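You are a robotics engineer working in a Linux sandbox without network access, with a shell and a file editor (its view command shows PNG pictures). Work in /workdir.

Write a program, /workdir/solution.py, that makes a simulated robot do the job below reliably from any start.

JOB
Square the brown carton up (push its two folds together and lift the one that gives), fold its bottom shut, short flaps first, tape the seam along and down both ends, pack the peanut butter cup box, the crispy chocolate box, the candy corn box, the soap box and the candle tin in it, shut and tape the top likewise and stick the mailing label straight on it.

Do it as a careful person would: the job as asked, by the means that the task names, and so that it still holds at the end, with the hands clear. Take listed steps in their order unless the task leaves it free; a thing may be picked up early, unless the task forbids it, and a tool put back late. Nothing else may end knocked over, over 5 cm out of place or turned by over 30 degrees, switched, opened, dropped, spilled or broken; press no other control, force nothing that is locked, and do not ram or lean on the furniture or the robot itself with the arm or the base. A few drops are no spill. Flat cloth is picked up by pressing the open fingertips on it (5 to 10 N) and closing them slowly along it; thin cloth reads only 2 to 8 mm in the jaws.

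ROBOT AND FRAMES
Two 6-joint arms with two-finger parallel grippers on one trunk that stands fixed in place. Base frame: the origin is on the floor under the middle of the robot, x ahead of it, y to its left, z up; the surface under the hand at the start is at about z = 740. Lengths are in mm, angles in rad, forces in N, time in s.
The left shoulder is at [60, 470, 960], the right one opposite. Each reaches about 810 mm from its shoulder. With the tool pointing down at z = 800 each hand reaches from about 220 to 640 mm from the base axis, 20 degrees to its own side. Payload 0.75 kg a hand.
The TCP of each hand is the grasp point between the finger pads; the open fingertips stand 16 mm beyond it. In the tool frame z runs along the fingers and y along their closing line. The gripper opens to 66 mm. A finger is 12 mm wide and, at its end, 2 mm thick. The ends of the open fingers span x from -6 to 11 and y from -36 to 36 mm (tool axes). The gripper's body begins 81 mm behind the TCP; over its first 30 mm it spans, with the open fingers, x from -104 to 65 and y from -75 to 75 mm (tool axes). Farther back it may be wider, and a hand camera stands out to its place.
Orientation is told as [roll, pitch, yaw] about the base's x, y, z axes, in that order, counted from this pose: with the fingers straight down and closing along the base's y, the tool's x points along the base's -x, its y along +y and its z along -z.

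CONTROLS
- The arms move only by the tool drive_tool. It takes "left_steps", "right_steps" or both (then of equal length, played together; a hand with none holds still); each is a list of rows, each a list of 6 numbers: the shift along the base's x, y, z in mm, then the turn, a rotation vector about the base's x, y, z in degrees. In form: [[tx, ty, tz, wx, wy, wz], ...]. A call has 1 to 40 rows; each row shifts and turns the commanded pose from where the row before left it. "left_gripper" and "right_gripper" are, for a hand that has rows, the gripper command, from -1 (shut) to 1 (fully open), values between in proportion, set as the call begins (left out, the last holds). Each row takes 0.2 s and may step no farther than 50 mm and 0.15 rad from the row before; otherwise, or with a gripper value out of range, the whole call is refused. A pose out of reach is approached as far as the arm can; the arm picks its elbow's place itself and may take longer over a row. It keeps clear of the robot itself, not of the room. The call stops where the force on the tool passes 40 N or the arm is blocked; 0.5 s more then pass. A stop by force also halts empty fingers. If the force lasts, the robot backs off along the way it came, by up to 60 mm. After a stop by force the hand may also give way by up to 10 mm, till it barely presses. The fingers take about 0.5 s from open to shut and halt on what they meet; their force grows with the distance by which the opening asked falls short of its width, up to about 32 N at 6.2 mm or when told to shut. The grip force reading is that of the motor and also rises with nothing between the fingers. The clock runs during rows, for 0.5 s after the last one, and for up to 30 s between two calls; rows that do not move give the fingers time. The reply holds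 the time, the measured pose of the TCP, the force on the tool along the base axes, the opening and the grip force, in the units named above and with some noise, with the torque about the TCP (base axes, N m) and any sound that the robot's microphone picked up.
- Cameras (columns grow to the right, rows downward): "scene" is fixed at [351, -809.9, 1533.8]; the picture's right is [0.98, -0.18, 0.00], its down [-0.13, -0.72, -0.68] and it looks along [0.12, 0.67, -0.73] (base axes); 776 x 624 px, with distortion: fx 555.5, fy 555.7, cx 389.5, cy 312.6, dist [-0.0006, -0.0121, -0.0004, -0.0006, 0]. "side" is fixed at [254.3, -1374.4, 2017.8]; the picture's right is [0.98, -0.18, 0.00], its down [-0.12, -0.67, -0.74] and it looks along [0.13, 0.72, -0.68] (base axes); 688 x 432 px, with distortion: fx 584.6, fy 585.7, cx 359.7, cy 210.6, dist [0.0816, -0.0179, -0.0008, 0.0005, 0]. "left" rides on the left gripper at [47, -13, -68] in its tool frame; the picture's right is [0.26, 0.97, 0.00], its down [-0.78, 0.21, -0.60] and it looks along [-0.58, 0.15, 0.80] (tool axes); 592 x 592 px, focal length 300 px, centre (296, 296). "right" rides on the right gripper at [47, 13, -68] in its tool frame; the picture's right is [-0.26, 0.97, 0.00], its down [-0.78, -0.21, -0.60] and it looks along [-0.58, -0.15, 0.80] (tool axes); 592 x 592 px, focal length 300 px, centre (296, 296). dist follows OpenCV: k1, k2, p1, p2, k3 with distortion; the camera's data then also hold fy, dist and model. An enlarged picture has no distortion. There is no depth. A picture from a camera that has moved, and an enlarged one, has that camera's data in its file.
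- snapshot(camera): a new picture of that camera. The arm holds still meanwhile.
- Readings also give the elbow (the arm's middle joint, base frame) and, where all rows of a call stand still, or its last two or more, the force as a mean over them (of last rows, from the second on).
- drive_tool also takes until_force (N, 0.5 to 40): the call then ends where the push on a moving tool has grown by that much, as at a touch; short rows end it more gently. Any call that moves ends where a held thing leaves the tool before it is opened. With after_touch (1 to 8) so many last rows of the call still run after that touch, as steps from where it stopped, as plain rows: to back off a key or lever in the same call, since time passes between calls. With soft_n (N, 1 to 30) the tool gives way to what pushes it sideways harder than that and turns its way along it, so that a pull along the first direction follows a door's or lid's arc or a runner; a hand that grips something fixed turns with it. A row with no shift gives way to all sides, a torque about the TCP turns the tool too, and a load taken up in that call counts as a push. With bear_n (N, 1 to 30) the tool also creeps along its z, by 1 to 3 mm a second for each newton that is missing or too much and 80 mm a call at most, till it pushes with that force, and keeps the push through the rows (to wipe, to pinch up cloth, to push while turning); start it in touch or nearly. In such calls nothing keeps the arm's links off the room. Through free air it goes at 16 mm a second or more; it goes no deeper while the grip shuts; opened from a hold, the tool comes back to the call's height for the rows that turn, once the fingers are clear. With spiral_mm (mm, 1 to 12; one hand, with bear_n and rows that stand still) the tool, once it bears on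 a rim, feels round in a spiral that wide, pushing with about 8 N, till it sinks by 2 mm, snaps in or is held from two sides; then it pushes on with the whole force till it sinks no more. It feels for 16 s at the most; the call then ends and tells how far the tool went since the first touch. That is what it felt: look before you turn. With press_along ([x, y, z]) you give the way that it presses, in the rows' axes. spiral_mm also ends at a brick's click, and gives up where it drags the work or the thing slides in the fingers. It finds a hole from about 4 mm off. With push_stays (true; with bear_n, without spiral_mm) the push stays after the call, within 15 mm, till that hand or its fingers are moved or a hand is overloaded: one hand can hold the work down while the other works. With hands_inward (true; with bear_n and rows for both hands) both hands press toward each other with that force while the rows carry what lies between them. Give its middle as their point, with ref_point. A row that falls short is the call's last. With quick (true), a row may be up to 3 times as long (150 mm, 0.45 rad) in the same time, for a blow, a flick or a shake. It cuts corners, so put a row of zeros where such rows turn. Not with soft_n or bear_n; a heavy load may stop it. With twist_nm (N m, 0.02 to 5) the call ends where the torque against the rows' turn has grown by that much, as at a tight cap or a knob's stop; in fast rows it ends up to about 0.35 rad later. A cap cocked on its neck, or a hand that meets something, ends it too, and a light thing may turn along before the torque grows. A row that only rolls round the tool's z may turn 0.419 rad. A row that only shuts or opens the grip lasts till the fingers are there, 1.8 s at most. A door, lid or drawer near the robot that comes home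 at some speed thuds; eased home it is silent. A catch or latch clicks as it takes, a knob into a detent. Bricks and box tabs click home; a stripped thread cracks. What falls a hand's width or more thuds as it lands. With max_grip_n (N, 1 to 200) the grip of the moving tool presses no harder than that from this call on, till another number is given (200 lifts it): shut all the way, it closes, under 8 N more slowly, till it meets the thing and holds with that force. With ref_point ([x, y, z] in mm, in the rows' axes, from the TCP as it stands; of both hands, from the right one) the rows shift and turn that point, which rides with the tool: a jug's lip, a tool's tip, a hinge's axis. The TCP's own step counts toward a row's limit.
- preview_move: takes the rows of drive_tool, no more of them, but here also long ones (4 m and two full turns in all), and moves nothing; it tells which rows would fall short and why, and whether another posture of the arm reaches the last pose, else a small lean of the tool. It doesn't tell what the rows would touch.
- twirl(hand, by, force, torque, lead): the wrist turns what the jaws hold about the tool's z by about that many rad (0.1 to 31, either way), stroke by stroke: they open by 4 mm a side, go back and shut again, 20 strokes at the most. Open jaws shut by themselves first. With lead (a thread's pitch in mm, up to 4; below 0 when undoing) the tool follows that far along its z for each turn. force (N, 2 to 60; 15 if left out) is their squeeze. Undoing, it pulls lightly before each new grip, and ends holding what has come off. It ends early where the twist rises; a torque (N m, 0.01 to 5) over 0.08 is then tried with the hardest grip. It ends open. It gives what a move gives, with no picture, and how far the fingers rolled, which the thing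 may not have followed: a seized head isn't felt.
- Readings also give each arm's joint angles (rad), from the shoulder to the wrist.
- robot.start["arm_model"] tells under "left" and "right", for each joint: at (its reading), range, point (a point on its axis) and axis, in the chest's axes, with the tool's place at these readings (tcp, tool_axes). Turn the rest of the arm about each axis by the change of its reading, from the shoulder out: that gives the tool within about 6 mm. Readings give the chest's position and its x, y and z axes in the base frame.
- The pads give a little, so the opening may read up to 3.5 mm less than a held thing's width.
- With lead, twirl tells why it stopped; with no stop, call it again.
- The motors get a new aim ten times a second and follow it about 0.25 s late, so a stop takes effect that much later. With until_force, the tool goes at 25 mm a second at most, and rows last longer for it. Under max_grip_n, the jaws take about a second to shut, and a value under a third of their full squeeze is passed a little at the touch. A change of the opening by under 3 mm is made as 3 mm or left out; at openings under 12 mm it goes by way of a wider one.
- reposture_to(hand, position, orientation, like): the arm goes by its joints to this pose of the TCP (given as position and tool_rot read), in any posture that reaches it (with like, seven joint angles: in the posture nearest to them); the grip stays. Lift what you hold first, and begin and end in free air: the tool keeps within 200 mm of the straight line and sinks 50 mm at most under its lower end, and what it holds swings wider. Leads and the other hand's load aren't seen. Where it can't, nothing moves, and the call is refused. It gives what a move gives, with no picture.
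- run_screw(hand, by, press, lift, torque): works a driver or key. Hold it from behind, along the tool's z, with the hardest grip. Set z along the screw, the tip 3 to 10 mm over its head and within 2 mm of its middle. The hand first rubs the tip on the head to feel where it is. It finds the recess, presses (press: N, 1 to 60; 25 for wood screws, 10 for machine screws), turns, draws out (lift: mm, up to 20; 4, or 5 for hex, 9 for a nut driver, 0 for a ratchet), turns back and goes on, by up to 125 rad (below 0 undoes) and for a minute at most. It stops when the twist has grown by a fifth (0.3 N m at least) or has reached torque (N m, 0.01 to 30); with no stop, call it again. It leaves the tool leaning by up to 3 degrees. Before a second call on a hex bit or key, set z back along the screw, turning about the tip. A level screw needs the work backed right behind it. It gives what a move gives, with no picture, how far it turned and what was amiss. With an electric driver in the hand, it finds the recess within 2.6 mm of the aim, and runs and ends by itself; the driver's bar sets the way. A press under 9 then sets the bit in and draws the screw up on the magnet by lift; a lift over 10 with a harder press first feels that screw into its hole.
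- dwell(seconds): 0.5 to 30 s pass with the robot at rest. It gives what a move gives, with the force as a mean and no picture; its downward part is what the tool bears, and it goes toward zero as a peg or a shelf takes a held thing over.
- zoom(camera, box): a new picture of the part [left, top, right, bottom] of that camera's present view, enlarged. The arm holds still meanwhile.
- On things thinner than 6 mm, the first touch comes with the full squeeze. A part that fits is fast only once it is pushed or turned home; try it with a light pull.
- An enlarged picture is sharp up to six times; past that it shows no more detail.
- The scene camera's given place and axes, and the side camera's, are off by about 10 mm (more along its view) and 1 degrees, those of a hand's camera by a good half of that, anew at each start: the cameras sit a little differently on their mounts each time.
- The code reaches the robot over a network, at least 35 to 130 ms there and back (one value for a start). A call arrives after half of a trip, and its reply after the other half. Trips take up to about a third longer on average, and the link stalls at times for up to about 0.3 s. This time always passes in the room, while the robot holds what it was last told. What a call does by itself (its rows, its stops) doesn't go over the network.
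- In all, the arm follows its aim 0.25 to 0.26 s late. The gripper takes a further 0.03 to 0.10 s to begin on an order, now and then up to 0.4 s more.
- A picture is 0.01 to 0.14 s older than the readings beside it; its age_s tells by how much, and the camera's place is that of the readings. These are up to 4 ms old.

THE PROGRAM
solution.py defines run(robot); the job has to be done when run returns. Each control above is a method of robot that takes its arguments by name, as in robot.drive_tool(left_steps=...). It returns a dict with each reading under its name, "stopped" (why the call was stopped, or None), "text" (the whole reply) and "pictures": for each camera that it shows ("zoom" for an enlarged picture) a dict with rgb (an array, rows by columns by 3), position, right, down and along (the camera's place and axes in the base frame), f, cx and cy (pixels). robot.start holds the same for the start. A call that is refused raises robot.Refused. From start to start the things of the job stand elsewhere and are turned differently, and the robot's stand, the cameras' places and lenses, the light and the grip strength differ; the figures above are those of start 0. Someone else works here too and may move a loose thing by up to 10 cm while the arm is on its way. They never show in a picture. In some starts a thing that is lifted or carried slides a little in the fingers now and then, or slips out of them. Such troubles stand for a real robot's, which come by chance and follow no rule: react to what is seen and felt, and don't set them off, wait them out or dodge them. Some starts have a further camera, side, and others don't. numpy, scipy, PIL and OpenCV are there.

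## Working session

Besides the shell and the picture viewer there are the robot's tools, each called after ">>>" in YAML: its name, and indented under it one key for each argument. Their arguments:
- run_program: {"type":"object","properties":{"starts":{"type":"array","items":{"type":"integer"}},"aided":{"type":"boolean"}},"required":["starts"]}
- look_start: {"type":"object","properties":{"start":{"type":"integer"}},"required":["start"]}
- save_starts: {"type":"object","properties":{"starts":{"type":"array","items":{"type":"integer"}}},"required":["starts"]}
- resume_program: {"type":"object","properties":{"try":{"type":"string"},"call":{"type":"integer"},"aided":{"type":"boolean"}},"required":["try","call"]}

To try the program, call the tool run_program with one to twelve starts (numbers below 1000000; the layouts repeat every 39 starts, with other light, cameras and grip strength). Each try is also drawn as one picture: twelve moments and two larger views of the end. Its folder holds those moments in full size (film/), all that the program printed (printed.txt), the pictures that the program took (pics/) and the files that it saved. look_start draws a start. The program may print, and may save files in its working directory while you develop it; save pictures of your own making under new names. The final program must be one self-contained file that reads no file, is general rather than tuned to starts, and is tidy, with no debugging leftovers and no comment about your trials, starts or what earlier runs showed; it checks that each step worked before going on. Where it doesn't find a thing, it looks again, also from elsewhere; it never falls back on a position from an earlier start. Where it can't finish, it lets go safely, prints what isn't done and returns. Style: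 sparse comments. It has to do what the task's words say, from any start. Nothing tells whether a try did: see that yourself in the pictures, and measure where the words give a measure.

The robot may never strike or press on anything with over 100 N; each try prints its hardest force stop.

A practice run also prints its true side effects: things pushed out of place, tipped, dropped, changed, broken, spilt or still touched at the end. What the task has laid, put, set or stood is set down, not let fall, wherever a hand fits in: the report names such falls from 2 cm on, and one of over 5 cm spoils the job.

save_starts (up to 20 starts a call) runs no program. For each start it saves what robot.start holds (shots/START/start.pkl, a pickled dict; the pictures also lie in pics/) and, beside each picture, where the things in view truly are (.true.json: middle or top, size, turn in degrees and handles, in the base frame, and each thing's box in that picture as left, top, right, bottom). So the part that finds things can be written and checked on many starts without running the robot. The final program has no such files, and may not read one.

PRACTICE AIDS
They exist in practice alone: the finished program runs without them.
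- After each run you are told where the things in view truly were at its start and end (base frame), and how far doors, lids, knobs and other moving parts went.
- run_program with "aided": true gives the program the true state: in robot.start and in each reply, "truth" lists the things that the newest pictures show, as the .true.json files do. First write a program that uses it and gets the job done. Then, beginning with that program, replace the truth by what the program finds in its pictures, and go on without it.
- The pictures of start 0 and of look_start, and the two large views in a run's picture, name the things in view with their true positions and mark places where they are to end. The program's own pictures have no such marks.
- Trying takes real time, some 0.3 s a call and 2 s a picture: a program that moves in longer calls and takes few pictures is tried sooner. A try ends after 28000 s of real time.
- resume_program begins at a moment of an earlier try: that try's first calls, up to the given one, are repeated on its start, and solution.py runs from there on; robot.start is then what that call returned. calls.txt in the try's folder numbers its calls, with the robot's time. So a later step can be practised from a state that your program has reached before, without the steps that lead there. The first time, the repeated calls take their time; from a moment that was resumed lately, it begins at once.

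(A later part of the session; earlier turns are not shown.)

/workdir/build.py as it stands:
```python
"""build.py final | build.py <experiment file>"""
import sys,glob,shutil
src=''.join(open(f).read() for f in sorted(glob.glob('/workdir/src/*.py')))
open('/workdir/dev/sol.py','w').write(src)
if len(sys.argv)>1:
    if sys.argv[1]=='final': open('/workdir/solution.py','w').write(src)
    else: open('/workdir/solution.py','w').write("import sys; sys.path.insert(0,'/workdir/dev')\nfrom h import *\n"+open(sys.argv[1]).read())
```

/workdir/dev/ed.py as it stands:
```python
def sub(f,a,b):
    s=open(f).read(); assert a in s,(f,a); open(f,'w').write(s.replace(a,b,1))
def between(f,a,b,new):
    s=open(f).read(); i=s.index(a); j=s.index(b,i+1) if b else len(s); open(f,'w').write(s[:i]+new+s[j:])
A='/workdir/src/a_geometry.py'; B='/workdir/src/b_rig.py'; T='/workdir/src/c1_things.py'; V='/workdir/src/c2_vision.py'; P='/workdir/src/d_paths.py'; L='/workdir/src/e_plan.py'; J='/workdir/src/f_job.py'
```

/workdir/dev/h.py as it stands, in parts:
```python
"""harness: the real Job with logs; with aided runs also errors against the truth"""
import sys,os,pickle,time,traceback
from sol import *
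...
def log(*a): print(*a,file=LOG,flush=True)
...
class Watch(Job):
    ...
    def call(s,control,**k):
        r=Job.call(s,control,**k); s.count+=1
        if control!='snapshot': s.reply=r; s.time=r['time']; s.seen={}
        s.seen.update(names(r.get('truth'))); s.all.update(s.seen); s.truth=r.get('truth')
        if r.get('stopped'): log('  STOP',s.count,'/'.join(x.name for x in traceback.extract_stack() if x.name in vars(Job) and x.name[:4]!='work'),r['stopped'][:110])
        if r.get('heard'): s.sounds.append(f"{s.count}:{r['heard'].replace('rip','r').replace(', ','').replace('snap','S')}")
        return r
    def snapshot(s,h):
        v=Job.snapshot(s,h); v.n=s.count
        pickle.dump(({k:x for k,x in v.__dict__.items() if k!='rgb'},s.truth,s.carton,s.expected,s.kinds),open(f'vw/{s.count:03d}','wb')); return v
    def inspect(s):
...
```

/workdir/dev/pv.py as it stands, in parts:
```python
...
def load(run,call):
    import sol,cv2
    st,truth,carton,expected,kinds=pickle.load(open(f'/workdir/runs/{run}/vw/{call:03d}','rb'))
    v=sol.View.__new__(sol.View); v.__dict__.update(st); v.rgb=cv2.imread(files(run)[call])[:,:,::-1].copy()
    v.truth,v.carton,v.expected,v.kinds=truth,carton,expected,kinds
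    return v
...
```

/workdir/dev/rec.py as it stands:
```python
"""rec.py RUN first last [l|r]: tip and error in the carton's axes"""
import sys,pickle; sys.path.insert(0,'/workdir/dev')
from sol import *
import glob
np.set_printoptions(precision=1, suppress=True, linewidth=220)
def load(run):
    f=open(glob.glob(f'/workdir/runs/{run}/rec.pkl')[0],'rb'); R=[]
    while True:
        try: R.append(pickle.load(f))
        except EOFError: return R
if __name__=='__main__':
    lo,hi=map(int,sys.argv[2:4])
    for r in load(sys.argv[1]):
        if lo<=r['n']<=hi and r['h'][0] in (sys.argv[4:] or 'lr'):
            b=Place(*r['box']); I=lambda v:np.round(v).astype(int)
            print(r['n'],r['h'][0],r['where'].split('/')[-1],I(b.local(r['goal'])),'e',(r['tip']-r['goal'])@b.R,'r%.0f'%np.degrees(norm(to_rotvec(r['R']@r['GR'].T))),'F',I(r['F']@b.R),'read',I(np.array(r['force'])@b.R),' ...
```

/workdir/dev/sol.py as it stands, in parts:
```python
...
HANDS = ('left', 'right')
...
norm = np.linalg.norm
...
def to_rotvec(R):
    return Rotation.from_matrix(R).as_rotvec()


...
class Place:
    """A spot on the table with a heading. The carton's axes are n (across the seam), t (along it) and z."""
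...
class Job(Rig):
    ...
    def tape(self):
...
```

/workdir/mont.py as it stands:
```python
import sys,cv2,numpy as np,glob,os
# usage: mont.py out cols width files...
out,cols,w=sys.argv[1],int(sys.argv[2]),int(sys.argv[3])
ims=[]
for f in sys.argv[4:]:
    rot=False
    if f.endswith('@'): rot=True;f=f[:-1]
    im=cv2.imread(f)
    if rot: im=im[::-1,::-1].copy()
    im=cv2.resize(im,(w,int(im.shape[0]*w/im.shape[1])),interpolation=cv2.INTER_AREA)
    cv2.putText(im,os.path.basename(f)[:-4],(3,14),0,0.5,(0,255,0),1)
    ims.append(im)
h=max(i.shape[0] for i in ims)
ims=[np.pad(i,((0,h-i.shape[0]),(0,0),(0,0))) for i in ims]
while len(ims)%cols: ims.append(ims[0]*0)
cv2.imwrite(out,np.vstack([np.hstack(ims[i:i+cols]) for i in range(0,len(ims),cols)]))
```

```bash
cd /workdir && cat > dev/t1.py <<'E'
from rec import *
for run in ['101_start16','101_start10','101_start22','101_start35','103_start68','103_start82','103_start52']:
    R=[r for r in load(run) if r['h']=='right']
    out=[];base=None;k=0
    for i,r in enumerate(R):
        b=Place(*r['box']); F=r['F']@b.R; e=(r['tip']-r['goal'])@b.R
        if 'face_wall' in r['where']:
            base=r['opening']
            if out: print(run[4:],' '.join(out)); out=[]; k+=1
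            if k>=4: break
        if abs(F[1])>1 and r['where'].endswith('roll'): out.append(f"{F[1]:.1f}/{abs(e[1]):.0f}/{r['opening']-base:.1f}{'r' if 'rip' in (r['heard'] or '') else ''}{'S' if 'snap' in (r['heard'] or '') else ''}")
E
./py dev/t1.py; ./py dev/pv.py 103_start82; grep -n "grip" runs/103_start82/calls.txt | head -3
```

```text
[4, 5, 7, 8, 10, 11, 13, 14, 16, 17, 19, 20, 22, 23, 26, 27, 36, 37, 55, 56, 67, 68, 76, 77, 86, 87, 98, 99, 101, 103, 110, 111, 169, 170, 172, 173, 180, 181, 183, 185, 192, 193, 264, 265, 267, 268, 275, 276, 278, 280, 291, 292, 294, 297, 308, 309, 311, 316, 329, 330]Traceback (most recent call last):
  File "/workdir/dev/t1.py", line 6, in <module>
    b=Place(*r['box']); F=r['F']@b.R; e=(r['tip']-r['goal'])@b.R
TypeError: sol.Place() argument after * must be an iterable, not NoneType
```

```bash
cd /workdir && sed -i "s/if r\['h'\]=='right'\]/if r['h']=='right' and r['box'] is not None]/" dev/t1.py; ./py dev/t1.py;  ./py dev/pv.py 103_start82 3 400 103 280 294 297 311 316
```

```text
start16 5.3/5/0.2r 5.3/12/0.7r 5.3/12/0.7r
start16 -5.3/4/0.4r -5.3/4/0.2r -5.3/5/0.4r -5.0/6/0.7S
start16 5.3/6/0.4r 5.3/13/1.0r 5.3/13/1.0r
start10 5.3/5/0.3r 5.3/8/0.3r 5.3/9/0.3r
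start10 -5.3/6/0.5r -5.3/8/0.5r -5.3/6/0.5r -5.0/7/0.7S
start10 5.3/9/0.5r 5.3/10/0.5 6.6/18/1.4r 5.3/20/1.4r
start22 5.3/6/0.4r 5.3/10/0.9r 5.3/11/0.9r
start22 -5.3/9/0.4r -5.3/8/0.4 -6.6/9/0.4r -5.3/8/0.4 -6.6/9/0.4 -7.9/9/0.4 -5.0/13/1.1S
start22 5.3/4/0.2r 5.3/9/0.6r 5.3/9/0.6r
start22 -5.3/13/0.9r -5.3/13/0.9 -6.6/13/0.9r -5.3/14/0.9 -6.6/14/0.9 -7.9/13/0.9 -5.0/13/1.3S
start35 5.3/5/0.3r 5.3/11/0.6r 5.3/12/0.6r
start35 -5.3/11/0.5r -5.3/13/0.5 -6.6/13/0.5r -5.3/12/0.5 -6.6/12/0.5 -7.9/12/0.5 -5.0/15/0.8S
start35 5.3/3/0.3r 5.3/8/0.6r 5.3/9/0.6r
start35 -5.3/11/0.3r -5.3/12/0.3r -5.3/12/0.5r -5.0/11/0.5S
start68 5.3/15/1.2r 5.3/19/1.3 6.5/17/1.3 7.7/18/1.3r 5.3/18/1.3 6.5/21/1.7r
start68 -5.3/15/1.3r -5.8/17/1.5r -5.8/17/1.3 -7.0/17/1.3 -8.2/18/1.3 -9.4/19/1.5 -5.0/10/1.7 -5.0/8/1.7 -5.0/5/1.7
start68 5.3/14/1.3r 5.3/15/1.2 6.5/16/1.2 7.7/17/1.3r 5.3/18/1.3 6.5/17/1.3 7.7/18/1.3 8.9/19/1.9r
start68 -5.3/13/1.1r -5.8/16/1.3r -5.8/17/1.5r -5.0/16/1.6 -5.0/17/1.7 -5.0/15/1.7
start82 5.3/17/1.6r 5.3/19/1.8 6.5/19/1.6 7.7/19/1.8r 5.3/19/1.8 6.5/19/1.8 7.7/19/1.8r
start82 -5.3/11/1.0r -5.8/10/1.0 -7.0/11/1.0r -5.8/10/1.0 -7.0/11/1.0 -8.2/11/1.0 -9.4/12/1.2 -5.0/10/2.0 -5.0/6/2.0 -5.0/2/1.8
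start82 5.3/17/1.4r 5.3/16/1.4 6.5/16/1.4 7.7/16/1.4r 5.3/16/1.4 6.5/17/1.4 7.7/16/1.2r
start52 5.3/9/0.5r 5.3/12/0.7 6.5/18/1.4r 5.3/17/1.3 6.5/18/1.3r
start52 -5.3/5/0.3r -5.8/5/0.3r -5.8/6/0.3r -5.0/8/0.7S
start52 5.3/8/0.5r 5.3/13/0.7r 5.3/13/0.7r
start52 -5.3/4/0.4r -5.8/7/0.5r -5.8/8/0.7rS -7.0/9/0.7 -8.2/9/0.7 -9.4/9/0.8r -5.0/4/1.4 -5.0/0/1.3 -5.0/4/1.4
```

View /workdir/v/a.png

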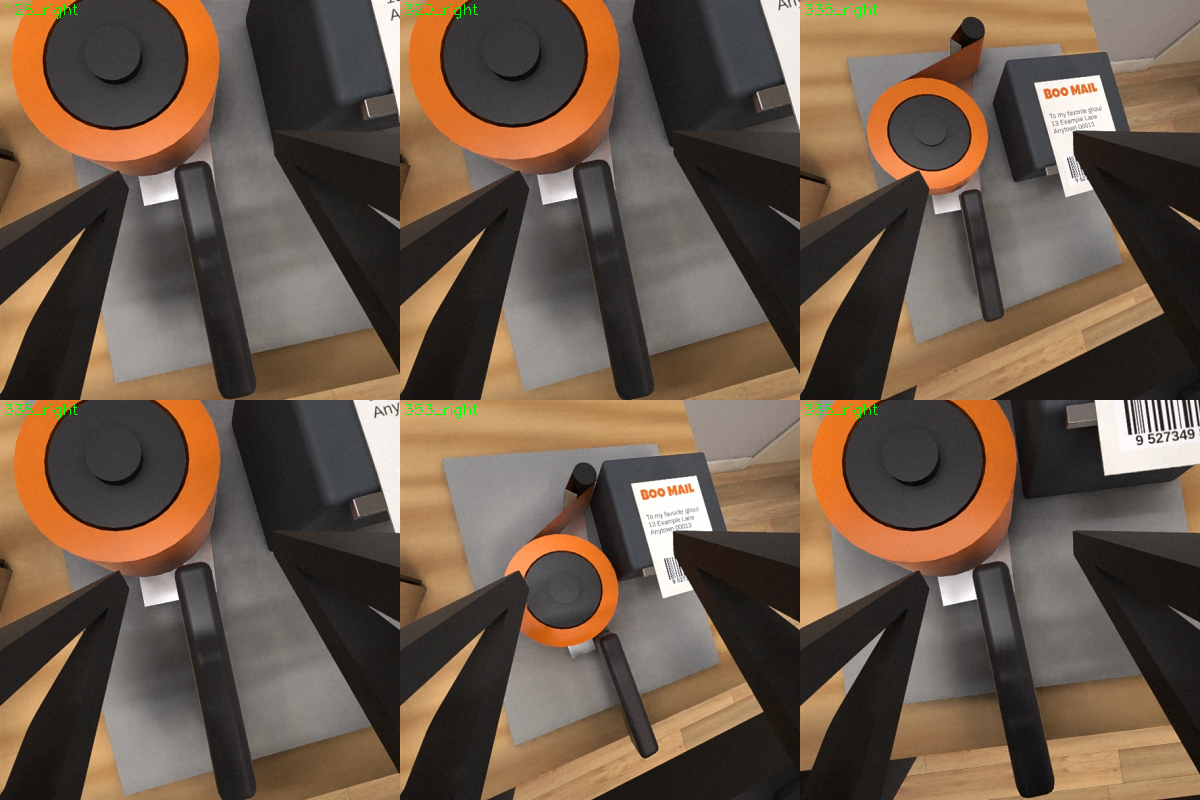

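```bash
cd /workdir; ./py dev/rec.py 103_start52 709 721 | cut -c1-110;  ./py dev/rec.py 103_start52 593 612 | cut -c1-110
```

```text
709 l approach [  0  70 901] e [-0.6  1.4 -1.1] r0 F [0 0 0] read [-1  0  1] o66 
710 l run_tape [  0  70 845] e [1.7 3.7 2.1] r0 F [ 0  0 -8] read [ 3  7 17] o66 
711 r face_wall [   0 -147  795] e [-15.4   9.5  11.2] r10 F [0 0 0] read [-8  4 -5] o22 
712 r face_wall [   0 -147  795] e [-4.1  9.9  2.9] r10 F [0 0 0] read [-8  7 -5] o22 
713 r face_wall [   0 -147  795] e [-2.   4.3 -0. ] r11 F [0 0 0] read [-8  7 -5] o22 
714 r face_wall [   0 -147  795] e [-1.1  2.4  1. ] r11 F [0 0 0] read [-9  8 -5] o22 
715 r roll [   0 -139  795] e [ -9.9   1.8 -30.1] r13 F [0 0 0] read [ 24 -20  -7] o22 rip
716 r roll [   0 -136  795] e [ -2.7  18.9 -10. ] r14 F [0 5 0] read [ 20 -20  -5] o23 rip
717 r roll [   0 -136  815] e [ 7.5 19.2 31.9] r11 F [0 5 0] read [-3 -3 -6] o23 snap, rip
718 r roll [   0 -136  818] e [ 3.1 19.6  7.2] r12 F [0 6 0] read [ 11 -12  -2] o23 rip
719 r roll [   0 -136  835] e [ 3.7 21.8 24. ] r14 F [0 5 0] read [-5  1 -5] o23 rip
720 r roll [   0 -114  866] e [-16.8 -14.2 -74.1] r22 F [0 0 0] read [-4  3 -4] o22 rip, snap
721 r return_gun [   0 -140  810] e [-23.5   3.2 -55.3] r17 F [0 0 0] read [-7  4 -5] o22 
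593 r face_wall [   0 -147  795] e [-9.8  7.8  7.9] r7 F [0 0 0] read [-6  3 -4] o22 
594 r face_wall [   0 -147  795] e [-4.1  5.4  0.5] r7 F [0 0 0] read [-6  5 -4] o22 
595 r face_wall [   0 -147  795] e [-0.4  2.6  0.6] r7 F [0 0 0] read [-7  4 -4] o22 
596 r roll [   0 -139  795] e [-0.3  0.4 -0.2] r7 F [0 0 0] read [ 9 -6 -5] o22 
597 r roll [   0 -136  795] e [ 4.6 12.1  1.3] r7 F [0 5 0] read [  8 -12  -4] o23 rip
598 r roll [   0 -136  815] e [-3.  15.3  3.7] r10 F [0 5 0] read [ 0 -4 -8] o23 rip
599 r roll [   0 -136  835] e [-0.1 17.1 -1.2] r9 F [0 5 0] read [ 2 -6 -8] o23 snap, rip
600 r roll [   0 -136  838] e [-0.5 17.9 -1.2] r9 F [0 7 0] read [ 2 -7 -7] o23 
601 r roll [   0 -136  841] e [ 0.7 21.7  1.3] r9 F [0 8 0] read [ 1 -8 -8] o24 
602 r roll [   0 -136  844] e [ 0.8 22.1  0.6] r9 F [0 9 0] read [  8 -13  -6] o24 rip
603 r roll [   0 -114  867] e [-3.8 -2.3 -6.1] r7 F [0 0 0] read [ 9 -5 -2] o22 
604 r roll [   0 -112  858] e [-6.9 -9.4 -6.4] r5 F [ 0  0 -7] read [ 1 -1 -3] o22 
605 r roll [   0 -109  858] e [ -9.1 -12.5 -11.2] r6 F [ 0  0 -8] read [-5 -1 -4] o22 
606 r roll [   0 -106  858] e [ -5.6 -15.1 -13.5] r6 F [ 0  0 -9] read [-7  0 -6] o22 
607 r roll [   0 -103  858] e [ -4.2 -18.5 -14.2] r6 F [  0   0 -11] read [-6  1 -5] o22 
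608 r roll [  0 -85 858] e [ -1.9 -31.5 -18.3] r7 F [ 0  0 -7] read [ 8 -7 -4] o23 rip
609 r roll [  0 -82 858] e [ -2.3 -32.8 -19.5] r7 F [ 0  0 -8] read [ 8 -7 -4] o23 
610 r roll [  0 -79 858] e [ -2.7 -36.  -20.4] r7 F [ 0  0 -9] read [ 7 -7 -3] o23 
611 r roll [  0 -76 858] e [ -3.3 -38.8 -20.2] r7 F [  0   0 -11] read [ 6 -8 -3] o23 
612 r roll [  0 -55 858] e [ -0.9 -52.2 -18.5] r8 F [ 0  0 -7] read [  8 -10  -5] o23 
```

```bash
cd /workdir && for s in 67 75 57; do echo "== $s"; grep -v "PRINT" runs/103_start$s/log.txt | cut -c1-200 | head -42; done
```

```text
== 67
-- find the things @0 t=0
  frame (-5.9, 1.1) turned 0.0 edge (193.8, 110.9) turned 0.1
-- square the carton up @27 t=57
  [38] flat [459.8 144.7   3.2] d[-3.8 -0.1] -1 sl2  s0.41
  [51] let_go | l [454.7 355.3 742.2] e[6.4 4.1 1.2] F[-6.9  8.9 10.7] o0.0 | r [461.7 -22.5 752.1] e[-7.8  5.9 -0.5] F[ 1.  -0.8  2. ] o66.0
  [59] flat [460.6 129.1   3.1] d[  0.  -15.6] -0 sl2  s0.40
-- square the carton up #1 @59 t=112
  [69] flat [464.8 141.7   2.9] d[ 1.  -3.2] -1 sl2  s0.40
  [82] let_go | l [454.9 351.3 742. ] e[0.3 3.1 1. ] F[-2.8  6.7 10.5] o0.0 | r [470.2 -26.6 750.9] e[-3.3  4.8 -0.2] F[-0.2 -3.1  2.4] o66.0
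  [90] flat [471.7 134.2   3.5] d[ 6.5 -7.9] 1 sl2  s0.41
  heard 86:thud
-- square the carton up #2 @90 t=163
  [102] flat [466.  141.5   3.7] d[ 1.9 -3.6] -0 sl2  s0.40
  [115] let_go | l [451.3 328.8 935.8] e[-2.4 -1.6 -1.8] F[ 0.4  0.3 -1.9] o0.0 | r [464.9 -21.7 920.2] e[ -5.6 -87.7  31.3] F[ 0.1 -4.5  6.3] o66.0
  [123] tube [464.9  62.4   2.7] d[-6.3 21.2] -1 sl31  s0.32
-- square the carton up #3 @123 t=217
  [130] let_go | l [454.6 248.1 743.7] e[ -1.  -10.3   0.8] F[-1.7  0.3  0.9] o0.0 | r [ 463.9 -150.2  845. ] e[ -8.6 -51.5  14.5] F[-1.4 -1.5  1.1] o66.0
  [138] tube [466.5  41.    3. ] d[  0.6 -21.4] 0 sl28  s0.34
-- square the carton up #4 @138 t=261
  [145] let_go | l [453.4 230.8 744.7] e[-2.8 -7.8  2.3] F[-3.7  1.8  0.4] o0.0 | r [ 466.2 -173.8  834.1] e[ -8.7 -51.9  10.2] F[-2.3 -2.2  0.2] o66.0
  [153] tube [467.2   5.4   3.2] d[ -1.1 -35.6] 0 sl36  s0.37
END ['square the carton up', 'stand it bottom up', "fold the bottom's short flaps", "fold the bottom's long flaps", 'tape the bottom', 'lay the carton on its side', 'stand it upright', 'pack the peanu
== 75
-- find the things @0 t=0
  frame (7.3, 1.3) turned -0.2 edge (207.5, 89.7) turned -0.2
-- square the carton up @27 t=56
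  [37] flat [463.8 139.4   2. ] d[-4.4  0.3] -1 sl2  s0.37
  [49] let_go | l [455.1 329.2 936.2] e[-2.   0.6 -1.4] F[ 0.4  0.4 -1.9] o0.0 | r [461.4 -25.3 920.8] e[ -4.3 -98.4  40.5] F[-0.5 -4.2  6.5] o65.9
  [57] tube [458.2  42.6  -0.2] d[-8.9  3.5] -2 sl34  s0.36
-- square the carton up #1 @57 t=111
  [64] let_go | l [456.9 226.7 745.7] e[ -2.  -10.1   2.6] F[-3.1  1.3  2.1] o0.0 | r [ 449.7 -180.9  856.5] e[ -7.9 -64.2  19.6] F[-4.4 -3.1 -0.3] o65.9
  [72] tube [457.9  31.    0.2] d[ -0.3 -11.6] 0 sl34  s0.32
-- square the carton up #2 @72 t=154
  [79] let_go | l [454.7 216.5 743.4] e[-2.7 -8.8  0.3] F[-3.5  2.2  1.9] o0.0 | r [ 450.3 -192.1  855.8] e[ -8.  -63.8  18.9] F[-3.8 -2.7 -0.3] o65.9
  [87] tube [456.8  16.8   0.3] d[ -1.1 -14.2] 0 sl36  s0.41
-- square the carton up #3 @87 t=178
  [94] let_go | l [454.9 200.9 745.4] e[-0.8 -8.2  2.1] F[-3.   1.4  2. ] o0.0 | r [ 450.7 -203.7  863.8] e[ -7.  -63.2  20.7] F[-1.2 -2.   0.9] o65.9
  [102] tube [456.7   3.9  -0.1] d[ -0.2 -12.9] -0 sl44  s0.34 ERR[-0.2 -3.2] -0.1 wall43
-- square the carton up #4 @102 t=202
  [109] let_go | l [453.8 183.9 743.7] e[-3.1 -5.4 -0.2] F[-3.1  2.8  1.2] o0.0 | r [ 452.1 -212.1  881.6] e[ -4.4 -65.8  21.1] F[-2.2 -2.5 -0.2] o65.9
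  [117] tube [456.3 -15.    0.3] d[ -0.4 -18.9] 0 sl46  s0.39
END ['square the carton up', 'stand it bottom up', "fold the bottom's short flaps", "fold the bottom's long flaps", 'tape the bottom', 'lay the carton on its side', 'stand it upright', 'pack the peanu
== 57
-- find the things @0 t=0
  frame (8.4, -1.4) turned -0.1 edge (257.8, -47.5) turned -0.1
-- square the carton up @27 t=56
  [50] flat [420.3   5.4   1.1] d[-0.8 -3.7] -1 sl2  s0.38
  [70] tube [415.1 -22.5   2.6] d[-5.8 -7.4] 1 sl92  s0.54
-- stand it bottom up @70 t=138
-- fold the bottom's short flaps @82 t=170
  [91] bott [384.8  -2.5   0.4] d[-0.6 -1. ] 0 sl90 sL94 sR94 s0.35
-- fold the bottom's long flaps @91 t=207
  [103] bott [385.5  -3.4   8.5] d[ 0.7 -0.9] 8 sl88 lL54 lR54 s0.43
-- tape the bottom @103 t=242
  [114] bott [394.  -38.4  55.3] d[-0.4  2.3] -1 sl88  s0.45
  grasp -0.6 [ 1.5  0.  -1. ]
  STOP 182 tape/run_tape/lay/roll stopped in row 1 (right hand): the arm was blocked; the commanded pose is now the measured one
  [182] let_go | l [ 391.9  333.3 1009.6] e[-4.1  3.3  1.6] F[1.3 0.1 0.5] o66.0 | r [367.  -16.6 960.5] e[-0. -0. -0.] F[ 2.8  4.6 -1. ] o22.8
  [204] bott [331.2 100.2  90.5] d[ 78.2 130.6] 35 sl88 lL54 lR52 s0.48
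  heard 141:r 145:r 154:r 173:S
-- tape the bottom #1 @204 t=412
  [205] let_go | l [ 210.   186.4 1005.4] e[-0.6  2.2 88.4] F[ 1.2 -2.5  1.6] o66.0 | r [ 368.6  -60.3 1023.1] e[-41.2 -32.3  54.1] F[-4.2 -4.6 -2.9] o66.0
  [207] let_go | l [ 210.4  186.6 1006.1] e[ 4.4 -2.1 55. ] F[ 1.  -2.6  1.3] o66.0 | r [ 368.3  -59.4 1022.9] e[-42.4 -30.6  47.1] F[-3.1 -3.5 -0.4] o66.0
  [209] let_go | l [ 210.3  186.9 1005.8] e[ 8.9 -6.4 20.5] F[ 1.9 -2.3  1.4] o66.0 | r [ 368.3  -59.4 1022.9] e[-42.4 -30.6  47.1] F[-3.4 -2.6 -1.2] o66.0
-- tape the bottom #2 @211 t=431
  [212] let_go | l [223.2 174.1 989.1] e[ 12.6 -10.1  72.1] F[-1.2  2.2 -1.3] o66.0 | r [ 340.6  -89.9 1055.9] e[-69.2 -62.   86.9] F[5.2 4.9 2.4] o66.0
  [214] let_go | l [224.  173.9 989.5] e[ 18.  -14.9  38.3] F[-1.6  2.3 -0.9] o66.0 | r [ 340.2  -90.3 1055.5] e[-70.5 -61.5  79.6] F[4.7 4.5 1.9] o66.0
  [216] let_go | l [224.3 173.4 990.2] e[ 22.9 -19.9   4.9] F[-0.7  2.6 -0.2] o66.0 | r [ 340.2  -90.3 1055.5] e[-70.5 -61.5  79.6] F[4.3 4.9 1.6] o66.0
-- tape the bottom #3 @218 t=439
  [219] let_go | l [239.5 159.2 974.9] e[ 28.9 -25.   57.9] F[-1.7  2.2 -0.6] o66.0 | r [ 308.3 -123.6 1099.4] e[-101.5  -95.7  130.4] F[3.8 5.  2.4] o66.0
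  [221] let_go | l [239.9 158.5 975.2] e[ 33.9 -30.2  24.1] F[-1.1  1.8 -0.9] o66.0 | r [ 308. -124. 1099.] e[-102.8  -95.2  123.1] F[3.6 3.  2.3] o66.0
  [223] let_go | l [240.3 158.3 975.3] e[ 38.9 -35.  -10. ] F[-0.8  1.3  0.6] o66.0 | r [ 308. -124. 1099.] e[-102.8  -95.2  123.1] F[4.1 3.7 2.4] o66.0
-- tape the bottom #4 @225 t=447
  [226] let_go | l [254.5 143.4 958.7] e[ 43.9 -40.9  41.7] F[-1.9  2.9  0.8] o66.0 | r [ 275.9 -157.4 1140.4] e[-133.9 -129.5  171.4] F[2.9 3.3 3.3] o66.0
  [228] let_go | l [255.8 144.1 958.7] e[ 49.8 -44.6   7.6] F[-1.   2.8  1. ] o66.0 | r [ 275.7 -157.5 1139.9] e[-135.  -128.7  164. ] F[4.1 3.7 2. ] o66.0
  [230] let_go | l [256.1 143.6 959.4] e[ 54.7 -49.7 -25.9] F[-2.1  3.  -0.6] o66.0 | r [ 275.7 -157.5 1139.9] e[-135.  -128.7  164. ] F[2.5 3.2 1.7] o66.0
END ['tape the bottom', 'lay the carton on its side', 'stand it upright', 'pack the peanut butter cup box', 'pack the crispy chocolate box', 'pack the candy corn box', 'pack the soap box', 'pack the c
```

```bash
cd /workdir && sed -i "s/r\['heard'\] or '')/*([(r['q']*100).round().astype(int)] if 'q' in sys.argv[5:] else []),r['heard'] or '')/; s/(sys.argv\[4:\] or 'lr')/''.join(sys.argv[4:5] or 'lr')/" dev/rec.py; ./py dev/rec.py 103_start52 582 597 r q| cut -c1-130; ./py dev/rec.py 103_start52 412 425 r q| cut -c1-130; ./py dev/rec.py 103_start57 122 160 r q | cut -c1-130
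```

```text
582 r take_gun [-236 -221  907] e [ 1.6 -1.   2.4] r7 F [0 0 0] read [ 0  0 -8] o22 [  65    2  230 -120   72 -166] 
583 r run_tape [ -57 -211 1001] e [ 0.5 -0.7  0. ] r7 F [0 0 0] read [-6  2 -6] o22 [ 52  29 141   0  93 -86] 
584 r run_tape [  18 -208 1045] e [ 1.9 -1.6  0.1] r7 F [0 0 0] read [-5  4 -6] o22 [ 45  43 116  45  89 -55] 
593 r face_wall [   0 -147  795] e [-9.8  7.8  7.9] r7 F [0 0 0] read [-6  3 -4] o22 [ 33  65 113  77  98 -70] 
594 r face_wall [   0 -147  795] e [-4.1  5.4  0.5] r7 F [0 0 0] read [-6  5 -4] o22 [ 33  69 109  77  99 -68] 
595 r face_wall [   0 -147  795] e [-0.4  2.6  0.6] r7 F [0 0 0] read [-7  4 -4] o22 [ 33  70 106  76 100 -68] 
596 r roll [   0 -139  795] e [-0.3  0.4 -0.2] r7 F [0 0 0] read [ 9 -6 -5] o22 [ 34  69 108  77  98 -68] 
597 r roll [   0 -136  795] e [ 4.6 12.1  1.3] r7 F [0 5 0] read [  8 -12  -4] o23 [ 36  68 110  78  97 -69] rip
412 r run_tape [  18 -208 1045] e [0.8 0.4 1.1] r3 F [0 0 0] read [-6  3 -6] o22 [ 46  40 123  49  82 -63] 
420 r face_wall [   0 -147  795] e [-2.3  6.9  3.5] r3 F [0 0 0] read [-6  3 -4] o22 [ 34  63 116  80  96 -76] 
421 r face_wall [   0 -147  795] e [-1.1  3.1  0.8] r3 F [0 0 0] read [-6  4 -4] o22 [ 33  64 114  80  96 -76] 
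422 r face_wall [   0 -147  795] e [0.6 1.  0.8] r3 F [0 0 0] read [-6  5 -5] o22 [ 33  65 113  80  97 -76] 
423 r roll [   0 -139  795] e [-2.2  2.5 -2. ] r4 F [0 0 0] read [ 8 -5 -4] o22 [ 34  64 116  79  95 -75] 
424 r roll [   0 -136  795] e [-1.9  8.1  1.9] r5 F [0 5 0] read [  7 -11  -5] o22 [ 36  63 117  78  95 -72] rip
425 r roll [   0 -136  815] e [-0.6 12.9  0. ] r5 F [0 5 0] read [ 0 -5 -8] o22 [ 36  62 112  76 100 -67] rip
122 r take_gun [-229 -198  756] e [ 0.1  0.6 -1.9] r1 F [0 0 0] read [0 0 0] o22 [  48   41  244 -253   42  -19] 
123 r take_gun [-232 -201  907] e [1.8 0.2 1.8] r0 F [0 0 0] read [ 1  0 -7] o22 [  67    0  229 -107   75 -184] 
124 r run_tape [ -61 -209 1015] e [ 2.3 -0.4  0.5] r0 F [0 0 0] read [-5  2 -4] o22 [ 51  26 142   3  96 -99] 
125 r run_tape [  18 -208 1069] e [ 2.3 -1.1  1.5] r0 F [0 0 0] read [-6  4 -6] o22 [ 44  39 117  52  91 -63] 
133 r face_wall [   0 -147  879] e [ 2.9 -2.1  5.4] r1 F [0 0 0] read [-2  2 -3] o22 [ 31  51 115  89  99 -75] 
134 r face_wall [   0 -147  879] e [-3.4  2.9 -8.5] r1 F [0 0 0] read [ 7 -6 -4] o22 [ 31  51 120  91  97 -78] 
135 r face_wall [   0 -147  879] e [-0.4 -0.9  2.1] r0 F [0 0 0] read [-6  5 -5] o22 [ 31  52 115  88 100 -74] 
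136 r roll [   0 -139  879] e [-1.3  1.5 -2.6] r1 F [0 0 0] read [ 7 -5 -3] o22 [ 33  50 119  88  97 -74] 
137 r roll [   0 -136  879] e [0.2 6.3 0.8] r3 F [0 5 0] read [  6 -10  -3] o22 [ 34  49 120  87  96 -70] 
138 r roll [   0 -136  882] e [ 2.1 18.4  7. ] r3 F [0 6 0] read [ 1 -6 -8] o24 [ 35  49 118  87  98 -67] 
139 r roll [   0 -136  885] e [ 0.7 23.2  0.5] r3 F [0 8 0] read [  7 -12  -4] o24 [ 35  48 121  90  99 -73] 
140 r roll [   0 -136  888] e [ 1.  29.3  3.2] r5 F [0 9 0] read [ 1 -9 -6] o24 [ 36  48 120  88  99 -66] 
141 r roll [   0 -136  899] e [ 1.6 29.8  0.8] r5 F [0 5 0] read [ 1 -5 -8] o24 [ 36  48 116  86 101 -63] rip
142 r roll [   0 -136  902] e [ 1.3 29.9  1.3] r4 F [0 6 0] read [ 2 -6 -7] o24 [ 36  48 116  86 101 -63] 
143 r roll [   0 -136  905] e [ 0.  29.9  0.1] r4 F [0 8 0] read [ 3 -9 -6] o24 [ 36  48 116  85 102 -62] 
144 r roll [   0 -136  908] e [-1.1 31.1 -2.3] r4 F [0 9 0] read [  3 -10  -8] o24 [ 36  48 116  85 102 -62] 
145 r roll [   0 -136  919] e [ 1.9 31.   2. ] r4 F [0 5 0] read [ 1 -4 -6] o24 [ 36  47 111  83 105 -57] rip
146 r roll [   0 -136  922] e [ 2.1 31.   1. ] r4 F [0 6 0] read [ 4 -7 -6] o24 [ 37  47 111  83 105 -57] 
147 r roll [   0 -136  925] e [-0.2 32.1  0.9] r4 F [0 8 0] read [ 3 -8 -7] o24 [ 37  47 110  82 106 -57] 
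148 r roll [   0 -136  928] e [-1.4 31.9 -0.9] r4 F [0 9 0] read [ 2 -8 -8] o24 [ 36  47 110  82 107 -56] 
149 r roll [   0 -114  950] e [-4.4 -8.8 -6.4] r1 F [0 0 0] read [ 7 -5 -1] o22 [ 49  28 124  55  88 -56] 
150 r roll [   0 -112  942] e [ -8.8 -17.5  -8.8] r4 F [ 0  0 -7] read [ 2 -5 -2] o22 [ 50  28 126  53  87 -61] 
151 r roll [   0 -109  942] e [ -8.7 -20.6 -15.8] r4 F [ 0  0 -8] read [-5 -1 -6] o22 [ 51  29 126  51  86 -58] 
152 r roll [   0 -106  942] e [ -5.3 -23.6 -17.3] r4 F [ 0  0 -9] read [-5  0 -6] o22 [ 51  30 124  51  86 -58] 
153 r roll [   0 -103  942] e [ -2.6 -26.7 -18.4] r5 F [  0   0 -11] read [-6  0 -6] o22 [ 52  31 124  48  86 -56] 
154 r roll [  0 -85 942] e [ -2.4 -37.3 -22.4] r5 F [ 0  0 -7] read [ 7 -7 -3] o22 [ 65  25 133  24  74 -44] rip
155 r roll [  0 -82 942] e [ -2.2 -39.  -21.6] r6 F [ 0  0 -8] read [ 1 -6 -5] o22 [ 66  25 133  22  74 -43] 
156 r roll [  0 -79 942] e [ -1.5 -41.3 -20.4] r6 F [ 0  0 -9] read [ 1 -7 -5] o22 [ 66  24 133  22  74 -43] 
157 r roll [  0 -76 942] e [ -0.5 -42.2 -20.4] r6 F [  0   0 -11] read [ 1 -6 -5] o22 [ 67  24 133  21  74 -42] 
158 r roll [  0 -55 942] e [ -0.5 -52.8 -18.8] r7 F [ 0  0 -7] read [ 6 -9 -3] o23 [ 82  21 140 -17  68 -16] 
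159 r roll [  0 -52 942] e [ -0.3 -55.9 -18. ] r7 F [ 0  0 -8] read [ 5 -9 -3] o23 [ 83  21 140 -19  68 -14] 
160 r roll [  0 -49 942] e [ -1.3 -57.4 -20. ] r7 F [ 0  0 -9] read [  6 -10  -2] o23 [ 84  21 141 -20  67 -13] 
```

```bash
cd /workdir && cat > dev/t2.py <<'E'
from rec import *
for run in sys.argv[1:]:
  for h in HANDS:
    R=[r for r in load(run) if r['h']==h and r['box'] is not None]
    last=0; print(run,h,end=': ')
    for r in R:
        a=np.degrees(norm(to_rotvec(r['R']@r['GR'].T)))
        if r['where'].endswith('inspect'):
            if abs(a-last)>0.9: print(r['n'],f'{a:.1f}',end=' | '); last=a
    print()
E
./py dev/t2.py 101_start{10,16,22,35} 103_start{52,57,68,82}; ./py dev/rec.py 103_start52 403 412 r q| cut -c1-130;./py dev/rec.py 103_start52 459 473 r q| cut -c1-130; ./py dev/rec.py 103_start52 487 496 r q| cut -c1-130; grep -n "^40[5-9] \|^41[01] " runs/103_start52/calls.txt | cut -c1-200
```

```text
101_start10 left: 
101_start10 right: 
101_start16 left: 
101_start16 right: 344 0.9 | 
101_start22 left: 
101_start22 right: 291 1.0 | 
101_start35 left: 
101_start35 right: 
103_start52 left: 740 2.4 | 853 1.5 | 
103_start52 right: 169 3.1 | 473 6.8 | 668 10.2 | 740 1.5 | 
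103_start57 left: 
103_start57 right: 202 1.9 | 
103_start68 left: 133 1.2 | 
103_start68 right: 61 1.0 | 
103_start82 left: 307 0.9 | 
103_start82 right: 290 1.0 | 328 10.0 | 
403 r take_gun [-260 -225  907] e [ 0.7 -0.5 -0. ] r3 F [0 0 0] read [0 0 0] o66 [  63   -3  239 -126   71 -179] 
405 r take_gun [-259 -231  816] e [-0.5  0.9 -0.5] r3 F [0 0 0] read [1 0 1] o66 [  49   20  248 -188   44 -100] 
407 r take_gun [-259 -230  796] e [-0.1  1.7 -0.4] r3 F [0 0 0] read [1 0 1] o66 [  46   26  250 -213   42  -74] 
408 r take_gun [-258 -230  756] e [-1.4  0.4  0.6] r3 F [0 0 0] read [-3  2  7] o66 [  39   41  250 -261   48  -24] 
409 r take_gun [-258 -230  756] e [-2.1 -0.3 -0.8] r3 F [0 0 0] read [-3  1  6] o22 [  39   41  250 -262   49  -23] 
410 r take_gun [-261 -232  907] e [1.9 0.  1.6] r3 F [0 0 0] read [ 2 -1 -7] o22 [  61   -3  237 -123   70 -180] 
411 r run_tape [  -8 -211 1027] e [ 1.8  0.5 -0.9] r3 F [0 0 0] read [-5  4 -6] o22 [ 48  36 130  32  85 -73] 
412 r run_tape [  18 -208 1045] e [0.8 0.4 1.1] r3 F [0 0 0] read [-6  3 -6] o22 [ 46  40 123  49  82 -63] 
461 r return_gun [   0 -110  895] e [-1.9 -2.7 -7.1] r3 F [0 0 0] read [-7  1 -7] o22 [ 71  28 131   5  77 -27] snap
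462 r return_gun [-187 -392  986] e [-5.8 -1.   3.2] r3 F [0 0 0] read [ 5 -1 -4] o22 [  71   -3  208  -93   84 -137] 
463 r return_gun [-153 -361  962] e [-0.9  1.   9.5] r3 F [0 0 0] read [ 4 -1 -4] o22 [  69   -9  247 -146   79 -166] 
464 r return_gun [-159 -366  817] e [-8.  -4.4  6.3] r3 F [0 0 0] read [ 1  0 -2] o22 [  52   33  258 -238   66  -47] 
465 r return_gun [-159 -366  817] e [-0.8 -1.1  3.8] r3 F [0 0 0] read [-2  0 -1] o22 [  54   35  257 -236   66  -47] 
466 r return_gun [-159 -366  817] e [3.  1.3 1.9] r3 F [0 0 0] read [-2  2 -2] o22 [  55   37  256 -237   68  -46] 
467 r return_gun [-159 -366  817] e [-2.5 -0.9 -0.5] r3 F [0 0 0] read [ 1  0 -1] o22 [  54   37  257 -239   68  -44] 
468 r return_gun [-160 -367  780] e [ -2.5 -10.   13.4] r7 F [0 0 0] read [-6  3 14] o22 [  48   50  255 -262   78  -15] 
469 r return_gun [-261 -219  756] e [ 9.4 -3.8  0.3] r7 F [0 0 0] read [-3  1 14] o22 [  48   51  255 -262   78  -14] 
470 r return_gun [-261 -219  756] e [ 9.1 -4.   0.3] r7 F [0 0 0] read [-1  1  3] o66 [  48   51  255 -262   78  -13] 
471 r return_gun [-264 -221  877] e [ 4.2  2.  -9.5] r7 F [0 0 0] read [-1 -1 -2] o66 [  65    9  254 -182   70 -110] 
472 r rise [-264 -221  924] e [ 0.1 -1.8  0.8] r7 F [0 0 0] read [-1  0 -2] o66 [  64  -12  250 -152   67 -150] 
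473 r inspect [-164  -51 1045] e [-2.8  1.2 -2.4] r7 F [0 0 0] read [-1  0 -3] o66 [ 70 -19 186  19 103 -30] 
487 r take_gun [-258 -226  907] e [ 0.5 -1.9  0.5] r7 F [0 0 0] read [1 1 1] o66 [  64   -3  241 -134   71 -166] 
489 r take_gun [-248 -229  816] e [0.4 0.7 0.6] r6 F [0 0 0] read [0 0 2] o66 [  51   21  247 -195   44  -79] 
491 r take_gun [-247 -229  796] e [-0.4  1.3 -0.5] r6 F [0 0 0] read [2 0 1] o66 [  48   28  248 -220   44  -53] 
492 r take_gun [-246 -228  756] e [-0.3 -1.2  0.3] r7 F [0 0 0] read [0 0 2] o66 [  41   43  249 -265   52   -5] 
493 r take_gun [-246 -228  756] e [-1.6 -0.9 -0.5] r6 F [0 0 0] read [ 0 -1  3] o22 [  41   43  249 -266   52   -7] 
494 r take_gun [-249 -231  907] e [ 1.5 -0.7  1.9] r7 F [0 0 0] read [ 0 -1 -8] o22 [  61   -2  235 -124   68 -165] 
495 r run_tape [ -21 -212 1020] e [ 0.6 -1.1 -1.2] r7 F [0 0 0] read [-5  2 -6] o22 [ 49  35 131  20  90 -69] 
496 r run_tape [  18 -208 1045] e [ 0.3 -1.8 -0.7] r7 F [0 0 0] read [-4  2 -5] o22 [ 46  41 119  45  87 -54] 
405:405 834.8 s drive_tool
406:406 834.9 s snapshot
407:407 836.1 s drive_tool
408:408 838.0 s drive_tool
409:409 840.0 s drive_tool
410:410 844.0 s drive_tool
411:411 852.6 s drive_tool
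```

```bash
cd /workdir && python3 - <<'E'
import sys; sys.path.insert(0,'dev')
from ed import *
sub('dev/h.py',"        if r.get('heard'):","""        if control!='snapshot':
            odd=[l for l in r['text'].split('\\n') if l.strip() and not re.match(r'(time|left|right|chest|heard|truth|stopped in)',l.strip())]
            if odd and not r.get('stopped'): log('  TEXT',s.count,' / '.join(odd)[:260])
            if s.verbose: open('texts.txt','a').write(f"#{s.count} {[k for k in r]}\\n{r['text']}\\n")
        if r.get('heard'):""")
sub('dev/h.py',"import sys,os","import re,sys,os")
E
cat exp/full.py; cat > exp/r1.py <<'E'
from h import *
def run(robot):
    w=Watch(robot,'103_start52',390); w.verbose=True
    w.tape=w.tape
    try: w.tape()
    except Trouble as t: log(t)
E
python3 build.py exp/r1.py
```

```text
def run(robot):
    Watch(robot).go()
```

>>> resume_program:
  try: "103_start52"
  call: 390

```text
start 52: the program ran to its end; ended at 996 s after 103 calls; force stops 0; side effects: none; picture: runs/104_start52/film.png
truly, at the start (base frame, mm): brown carton middle [471.0, 28.0, 742.0], turned -100.0 degrees; peanut butter cup box middle [692.0, 447.0, 760.0], turned 12.0 degrees; brown carton inside top [427.0, 36.0, 829.0], turned -100.0 degrees; crispy chocolate box middle [711.0, 356.0, 759.0], turned 14.0 degrees; candy corn box middle [560.0, 419.0, 761.0], turned 9.0 degrees; soap box middle [584.0, 329.0, 761.0], turned 12.0 degrees; candle tin middle [485.0, 347.0, 764.0], turned -78.0 degrees; mailing label middle [476.0, -486.0, 821.0], turned -82.0 degrees; brown carton back bottom flap middle [351.0, -124.0, 752.0], turned to 0.0 degrees (shut 90.0, open 0.0); brown carton right bottom flap middle [349.0, -159.0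, 745.0], turned to -0.0 degrees (shut 90.0, open 0.0); brown carton back wall middle [443.0, -139.0, 752.0], turned to 178.0 degrees (shut 90.0, open 0.0); brown carton right wall middle [437.0, -174.0, 745.0], turned to 2.0 degrees (shut 90.0, open 0.0); brown carton front bottom flap middle [379.0, 44.0, 742.0], turned to 0.0 degrees (shut 90.0, open 0.0); brown carton left bottom flap middle [388.0, 78.0, 749.0], turned to 0.0 degrees (shut 90.0, open 0.0); brown carton left wall middle [477.0, 63.0, 749.0], turned to 2.0 degrees (shut 90.0, open 0.0); brown carton back top flap middle [536.0, -155.0, 752.0], turned to -0.1 degrees (shut 90.0, open 0.0)
truly, at the end (base frame, mm): brown carton middle [440.0, 43.0, 792.0], turned -35.0 degrees; peanut butter cup box middle [346.0, -41.0, 761.0], turned -34.0 degrees; brown carton inside top [390.0, -27.0, 748.0], turned -35.0 degrees; crispy chocolate box middle [383.0, 24.0, 760.0], turned -35.0 degrees; candy corn box middle [381.0, 27.0, 788.0], turned -35.0 degrees; soap box middle [325.0, -17.0, 792.0], turned -34.0 degrees; mailing label middle [476.0, -485.0, 821.0], turned -82.0 degrees; brown carton right top flap middle [456.0, -76.0, 836.0], turned to 93.8 degrees (shut 90.0, open 0.0); brown carton left top flap middle [329.0, 18.0, 839.0], turned to 90.0 degrees (shut 90.0, open 0.0); brown carton left wall middle [293.0, 41.0, 792.0], turned to 87.8 degrees (shut 90.0, open 0.0); brown carton right wall middle [492.0, -100.0, 792.0], turned to 87.8 degrees (shut 90.0, open 0.0); black tape gun middle [458.0, -342.0, 775.0], turned 3.0 degrees; brown carton back top flap middle [370.0, -67.0, 843.0], turned to 90.1 degrees (shut 90.0, open 0.0); brown carton front top flap middle [415.0, 8.0, 843.0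], turned to 90.2 degrees (shut 90.0, open 0.0); brown carton right bottom flap middle [456.0, -76.0, 747.0], turned to 91.2 degrees (shut 90.0, open 0.0); brown carton left bottom flap middle [329.0, 18.0, 745.0], turned to 89.7 degrees (shut 90.0, open 0.0)
truly, parts that move: brown carton back bottom flap turns from 90 (shut) to 0 (open) degrees: 0 at the start, 0 to 90.4 on the way, 90 at the end; brown carton right bottom flap turns from 90 (shut) to 0 (open) degrees: -0 at the start, -0.7 to 156.5 on the way, 91.2 at the end; brown carton back wall turns from 90 (shut) to 0 (open) degrees: 178 at the start, 45 to 178 on the way, 92.2 at the end; brown carton right wall turns from 90 (shut) to 0 (open) degrees: 2 at the start, 2 to 135 on the way, 87.8 at the end; brown carton front bottom flap turns from 90 (shut) to 0 (open) degrees: 0 at the start, 0 to 90.5 on the way, 90 at the end; brown carton left bottom flap turns from 90 (shut) to 0 (open) degrees: 0 at the start, -0.6 to 156.6 on the way, 89.7 at the end; brown carton left wall turns from 90 (shut) to 0 (open) degrees: 2 at the start, 2 to 135 on the way, 87.8 at the end; brown carton back top flap turns from 90 (shut) to 0 (open) degrees: -0.1 at the start, -0.3 to 90.3 on the way, 90.1 at the end
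```

```bash
cd /workdir && grep -A18 "^#468" runs/104_start52/texts.txt | cut -c1-420; grep TEXT runs/104_start52/log.txt | cut -c1-200 | sed 's/TEXT [0-9]*//' | sort | uniq -c | sort -rn | head; ./py dev/rec.py 104_start52 462 471 r q| cut -c1-130
```

```text
#468 ['stopped', 'text', 'time', 'left_position', 'left_tool_rot', 'left_force', 'left_ft_torque', 'left_opening', 'left_grip_force', 'left_joint angles', 'left_elbow', 'right_position', 'right_tool_rot', 'right_force', 'right_ft_torque', 'right_opening', 'right_grip_force', 'right_joint angles', 'right_elbow', "right joints allow a turn about the tool's z of", 'chest position', 'chest axes', 'pictures']
time: 934.3
left_position: [431.4, 30.9, 862.7]
left_tool_rot: [-0.003, -0.709, -1.962]
left_force: [-1.5, 2.1, 10.3]
left_ft_torque: [-0.03, 0.03, -0.12]
left_opening: 65.7
left_grip_force: 0.0
left_joint angles: [0.648, 0.777, 0.0, 1.197, 0.782, 1.107, -1.658]
left_elbow: [260.9, 317.0, 1132.0]
right_position: [195.3, 130.4, 933.5]
right_tool_rot: [-1.054, -0.486, 1.595]
right_force: [-7.3, 4.0, 0.4]
right_ft_torque: [0.54, 0.93, -0.07]
right_opening: 22.8
right_grip_force: 33.7
right_joint angles: [1.639, 0.855, 0.0, 1.023, -1.183, 1.25, 0.738]
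right_elbow: [42.0, -205.0, 1112.0]
right joints allow a turn about the tool's z of: [2.269, -3.665]
463 r roll [  0 139 833] e [ 0.8 -0.4 -4.2] r2 F [0 0 0] read [ 8  8 -5] o22 [ 165   82   94 -114  130   65] 
464 r roll [  0 136 833] e [ 2.4 -2.4  1.4] r2 F [ 0 -5  0] read [ 5 11 -4] o22 [ 165   82   95 -115  130   64] rip
465 r roll [  0 140 833] e [-0.8 -4.7  5.6] r2 F [0 0 0] read [-6 -6 -4] o22 [ 166   82   93 -115  132   61] 
466 r roll [  0 136 813] e [ 1.3 -5.5  4.3] r2 F [ 0 -6  0] read [0 6 0] o22 [ 164   83   99 -116  128   68] rip
467 r roll [  0 136 793] e [ 0.2 -6.3  3.7] r2 F [ 0 -6  0] read [-1  8 -1] o22 [ 164   85  101 -118  126   73] rip, snap, rip
468 r roll [  0 136 790] e [ 2.1 -8.5  2.2] r2 F [ 0 -7  0] read [-1  8  0] o23 [ 164   86  102 -118  125   74] 
469 r roll [  0 136 787] e [  3.4 -13.3   2.7] r2 F [ 0 -8  0] read [-1  8  0] o23 [ 163   86  103 -119  125   74] rip
470 r roll [  0 136 784] e [  1.6 -13.9   1.8] r2 F [ 0 -9  0] read [ 3  7 -2] o23 [ 164   86  104 -120  124   76] 
471 r roll [  0 136 787] e [-4.5 -5.3 -1.1] r1 F [ 0 -5  0] read [ 6 10 -2] o23 [ 156   64  126 -106  104   83] 
```

```bash
cd /workdir && ./py dev/rec.py 104_start52 474 492 r q| cut -c1-130; awk '/^#/{n=$1} !/^(#|time|left|right|chest|heard)/{print n, $0}' runs/104_start52/texts.txt | cut -c1-200 | head; grep "^#" runs/104_start52/texts.txt | tr ',' '\n' | sed 's/^#[0-9]* //' | sort | uniq -c | sort -n | head
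```

```text
474 r return_gun [  0 148 805] e [-0.2 -0.3 -5.3] r1 F [0 0 0] read [-5 -5 -4] o23 [ 156   64  120 -100  106   78] 
477 r return_gun [   0 -110  895] e [-3.2 -0.1 -4.3] r3 F [0 0 0] read [-7  2 -7] o22 [ 71  27 134   6  74 -28] snap
478 r return_gun [-188 -387  984] e [-5.9 -1.   3.3] r3 F [0 0 0] read [ 4 -1 -4] o22 [  70   -2  207  -90   83 -140] 
479 r return_gun [-156 -360  962] e [-1.4  0.1  6. ] r3 F [0 0 0] read [ 3 -1 -5] o22 [  68   -8  244 -142   78 -170] 
480 r return_gun [-162 -365  817] e [-6.3 -4.1  7.4] r3 F [0 0 0] read [ 2 -1 -2] o22 [  51   33  257 -236   63  -50] 
481 r return_gun [-162 -365  817] e [-0.5 -1.9  1.3] r3 F [0 0 0] read [-1  1 -2] o22 [  53   35  255 -235   64  -49] 
482 r return_gun [-162 -365  817] e [ 0.2 -0.9  1.7] r4 F [0 0 0] read [-1  0 -2] o22 [  53   36  255 -235   64  -48] 
483 r return_gun [-163 -366  780] e [-1.6 -6.5 12.4] r6 F [0 0 0] read [-5  4 14] o22 [  48   49  254 -260   74  -18] 
484 r return_gun [-261 -219  756] e [ 9.7 -2.4  2. ] r6 F [0 0 0] read [-2  1 14] o22 [  48   49  254 -260   74  -17] 
485 r return_gun [-261 -219  756] e [ 9.6 -2.5  2. ] r7 F [0 0 0] read [0 1 2] o66 [  48   49  254 -260   74  -16] 
486 r return_gun [-264 -221  877] e [ 4.9  3.  -7. ] r6 F [0 0 0] read [-1 -1 -2] o66 [  65    8  252 -174   68 -119] 
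487 r rise [-264 -221  924] e [-1.3 -2.   1.3] r6 F [0 0 0] read [ 0  0 -2] o66 [  62  -12  248 -148   66 -154] 
488 r inspect [-165  -50 1045] e [-1.8  2.2 -3.2] r7 F [0 0 0] read [ 1  0 -2] o66 [ 70 -19 187  19 103 -30] 
491 r tape [ -68 -204  942] e [-0.9 -0.4 -0.1] r7 F [0 0 0] read [-4  3 -1] o66 [  30   48  136   64  117 -135] 
      1  'right hand out of reach
      1  approached as far as the arm can'
      2  'left_mean force'
      2  'right_mean force'
     17  'heard'
     26  "left joints allow a turn about the tool's z of"
     79  "right joints allow a turn about the tool's z of"
     93  'chest axes'
     93  'chest position'
     93  'left_elbow'
```

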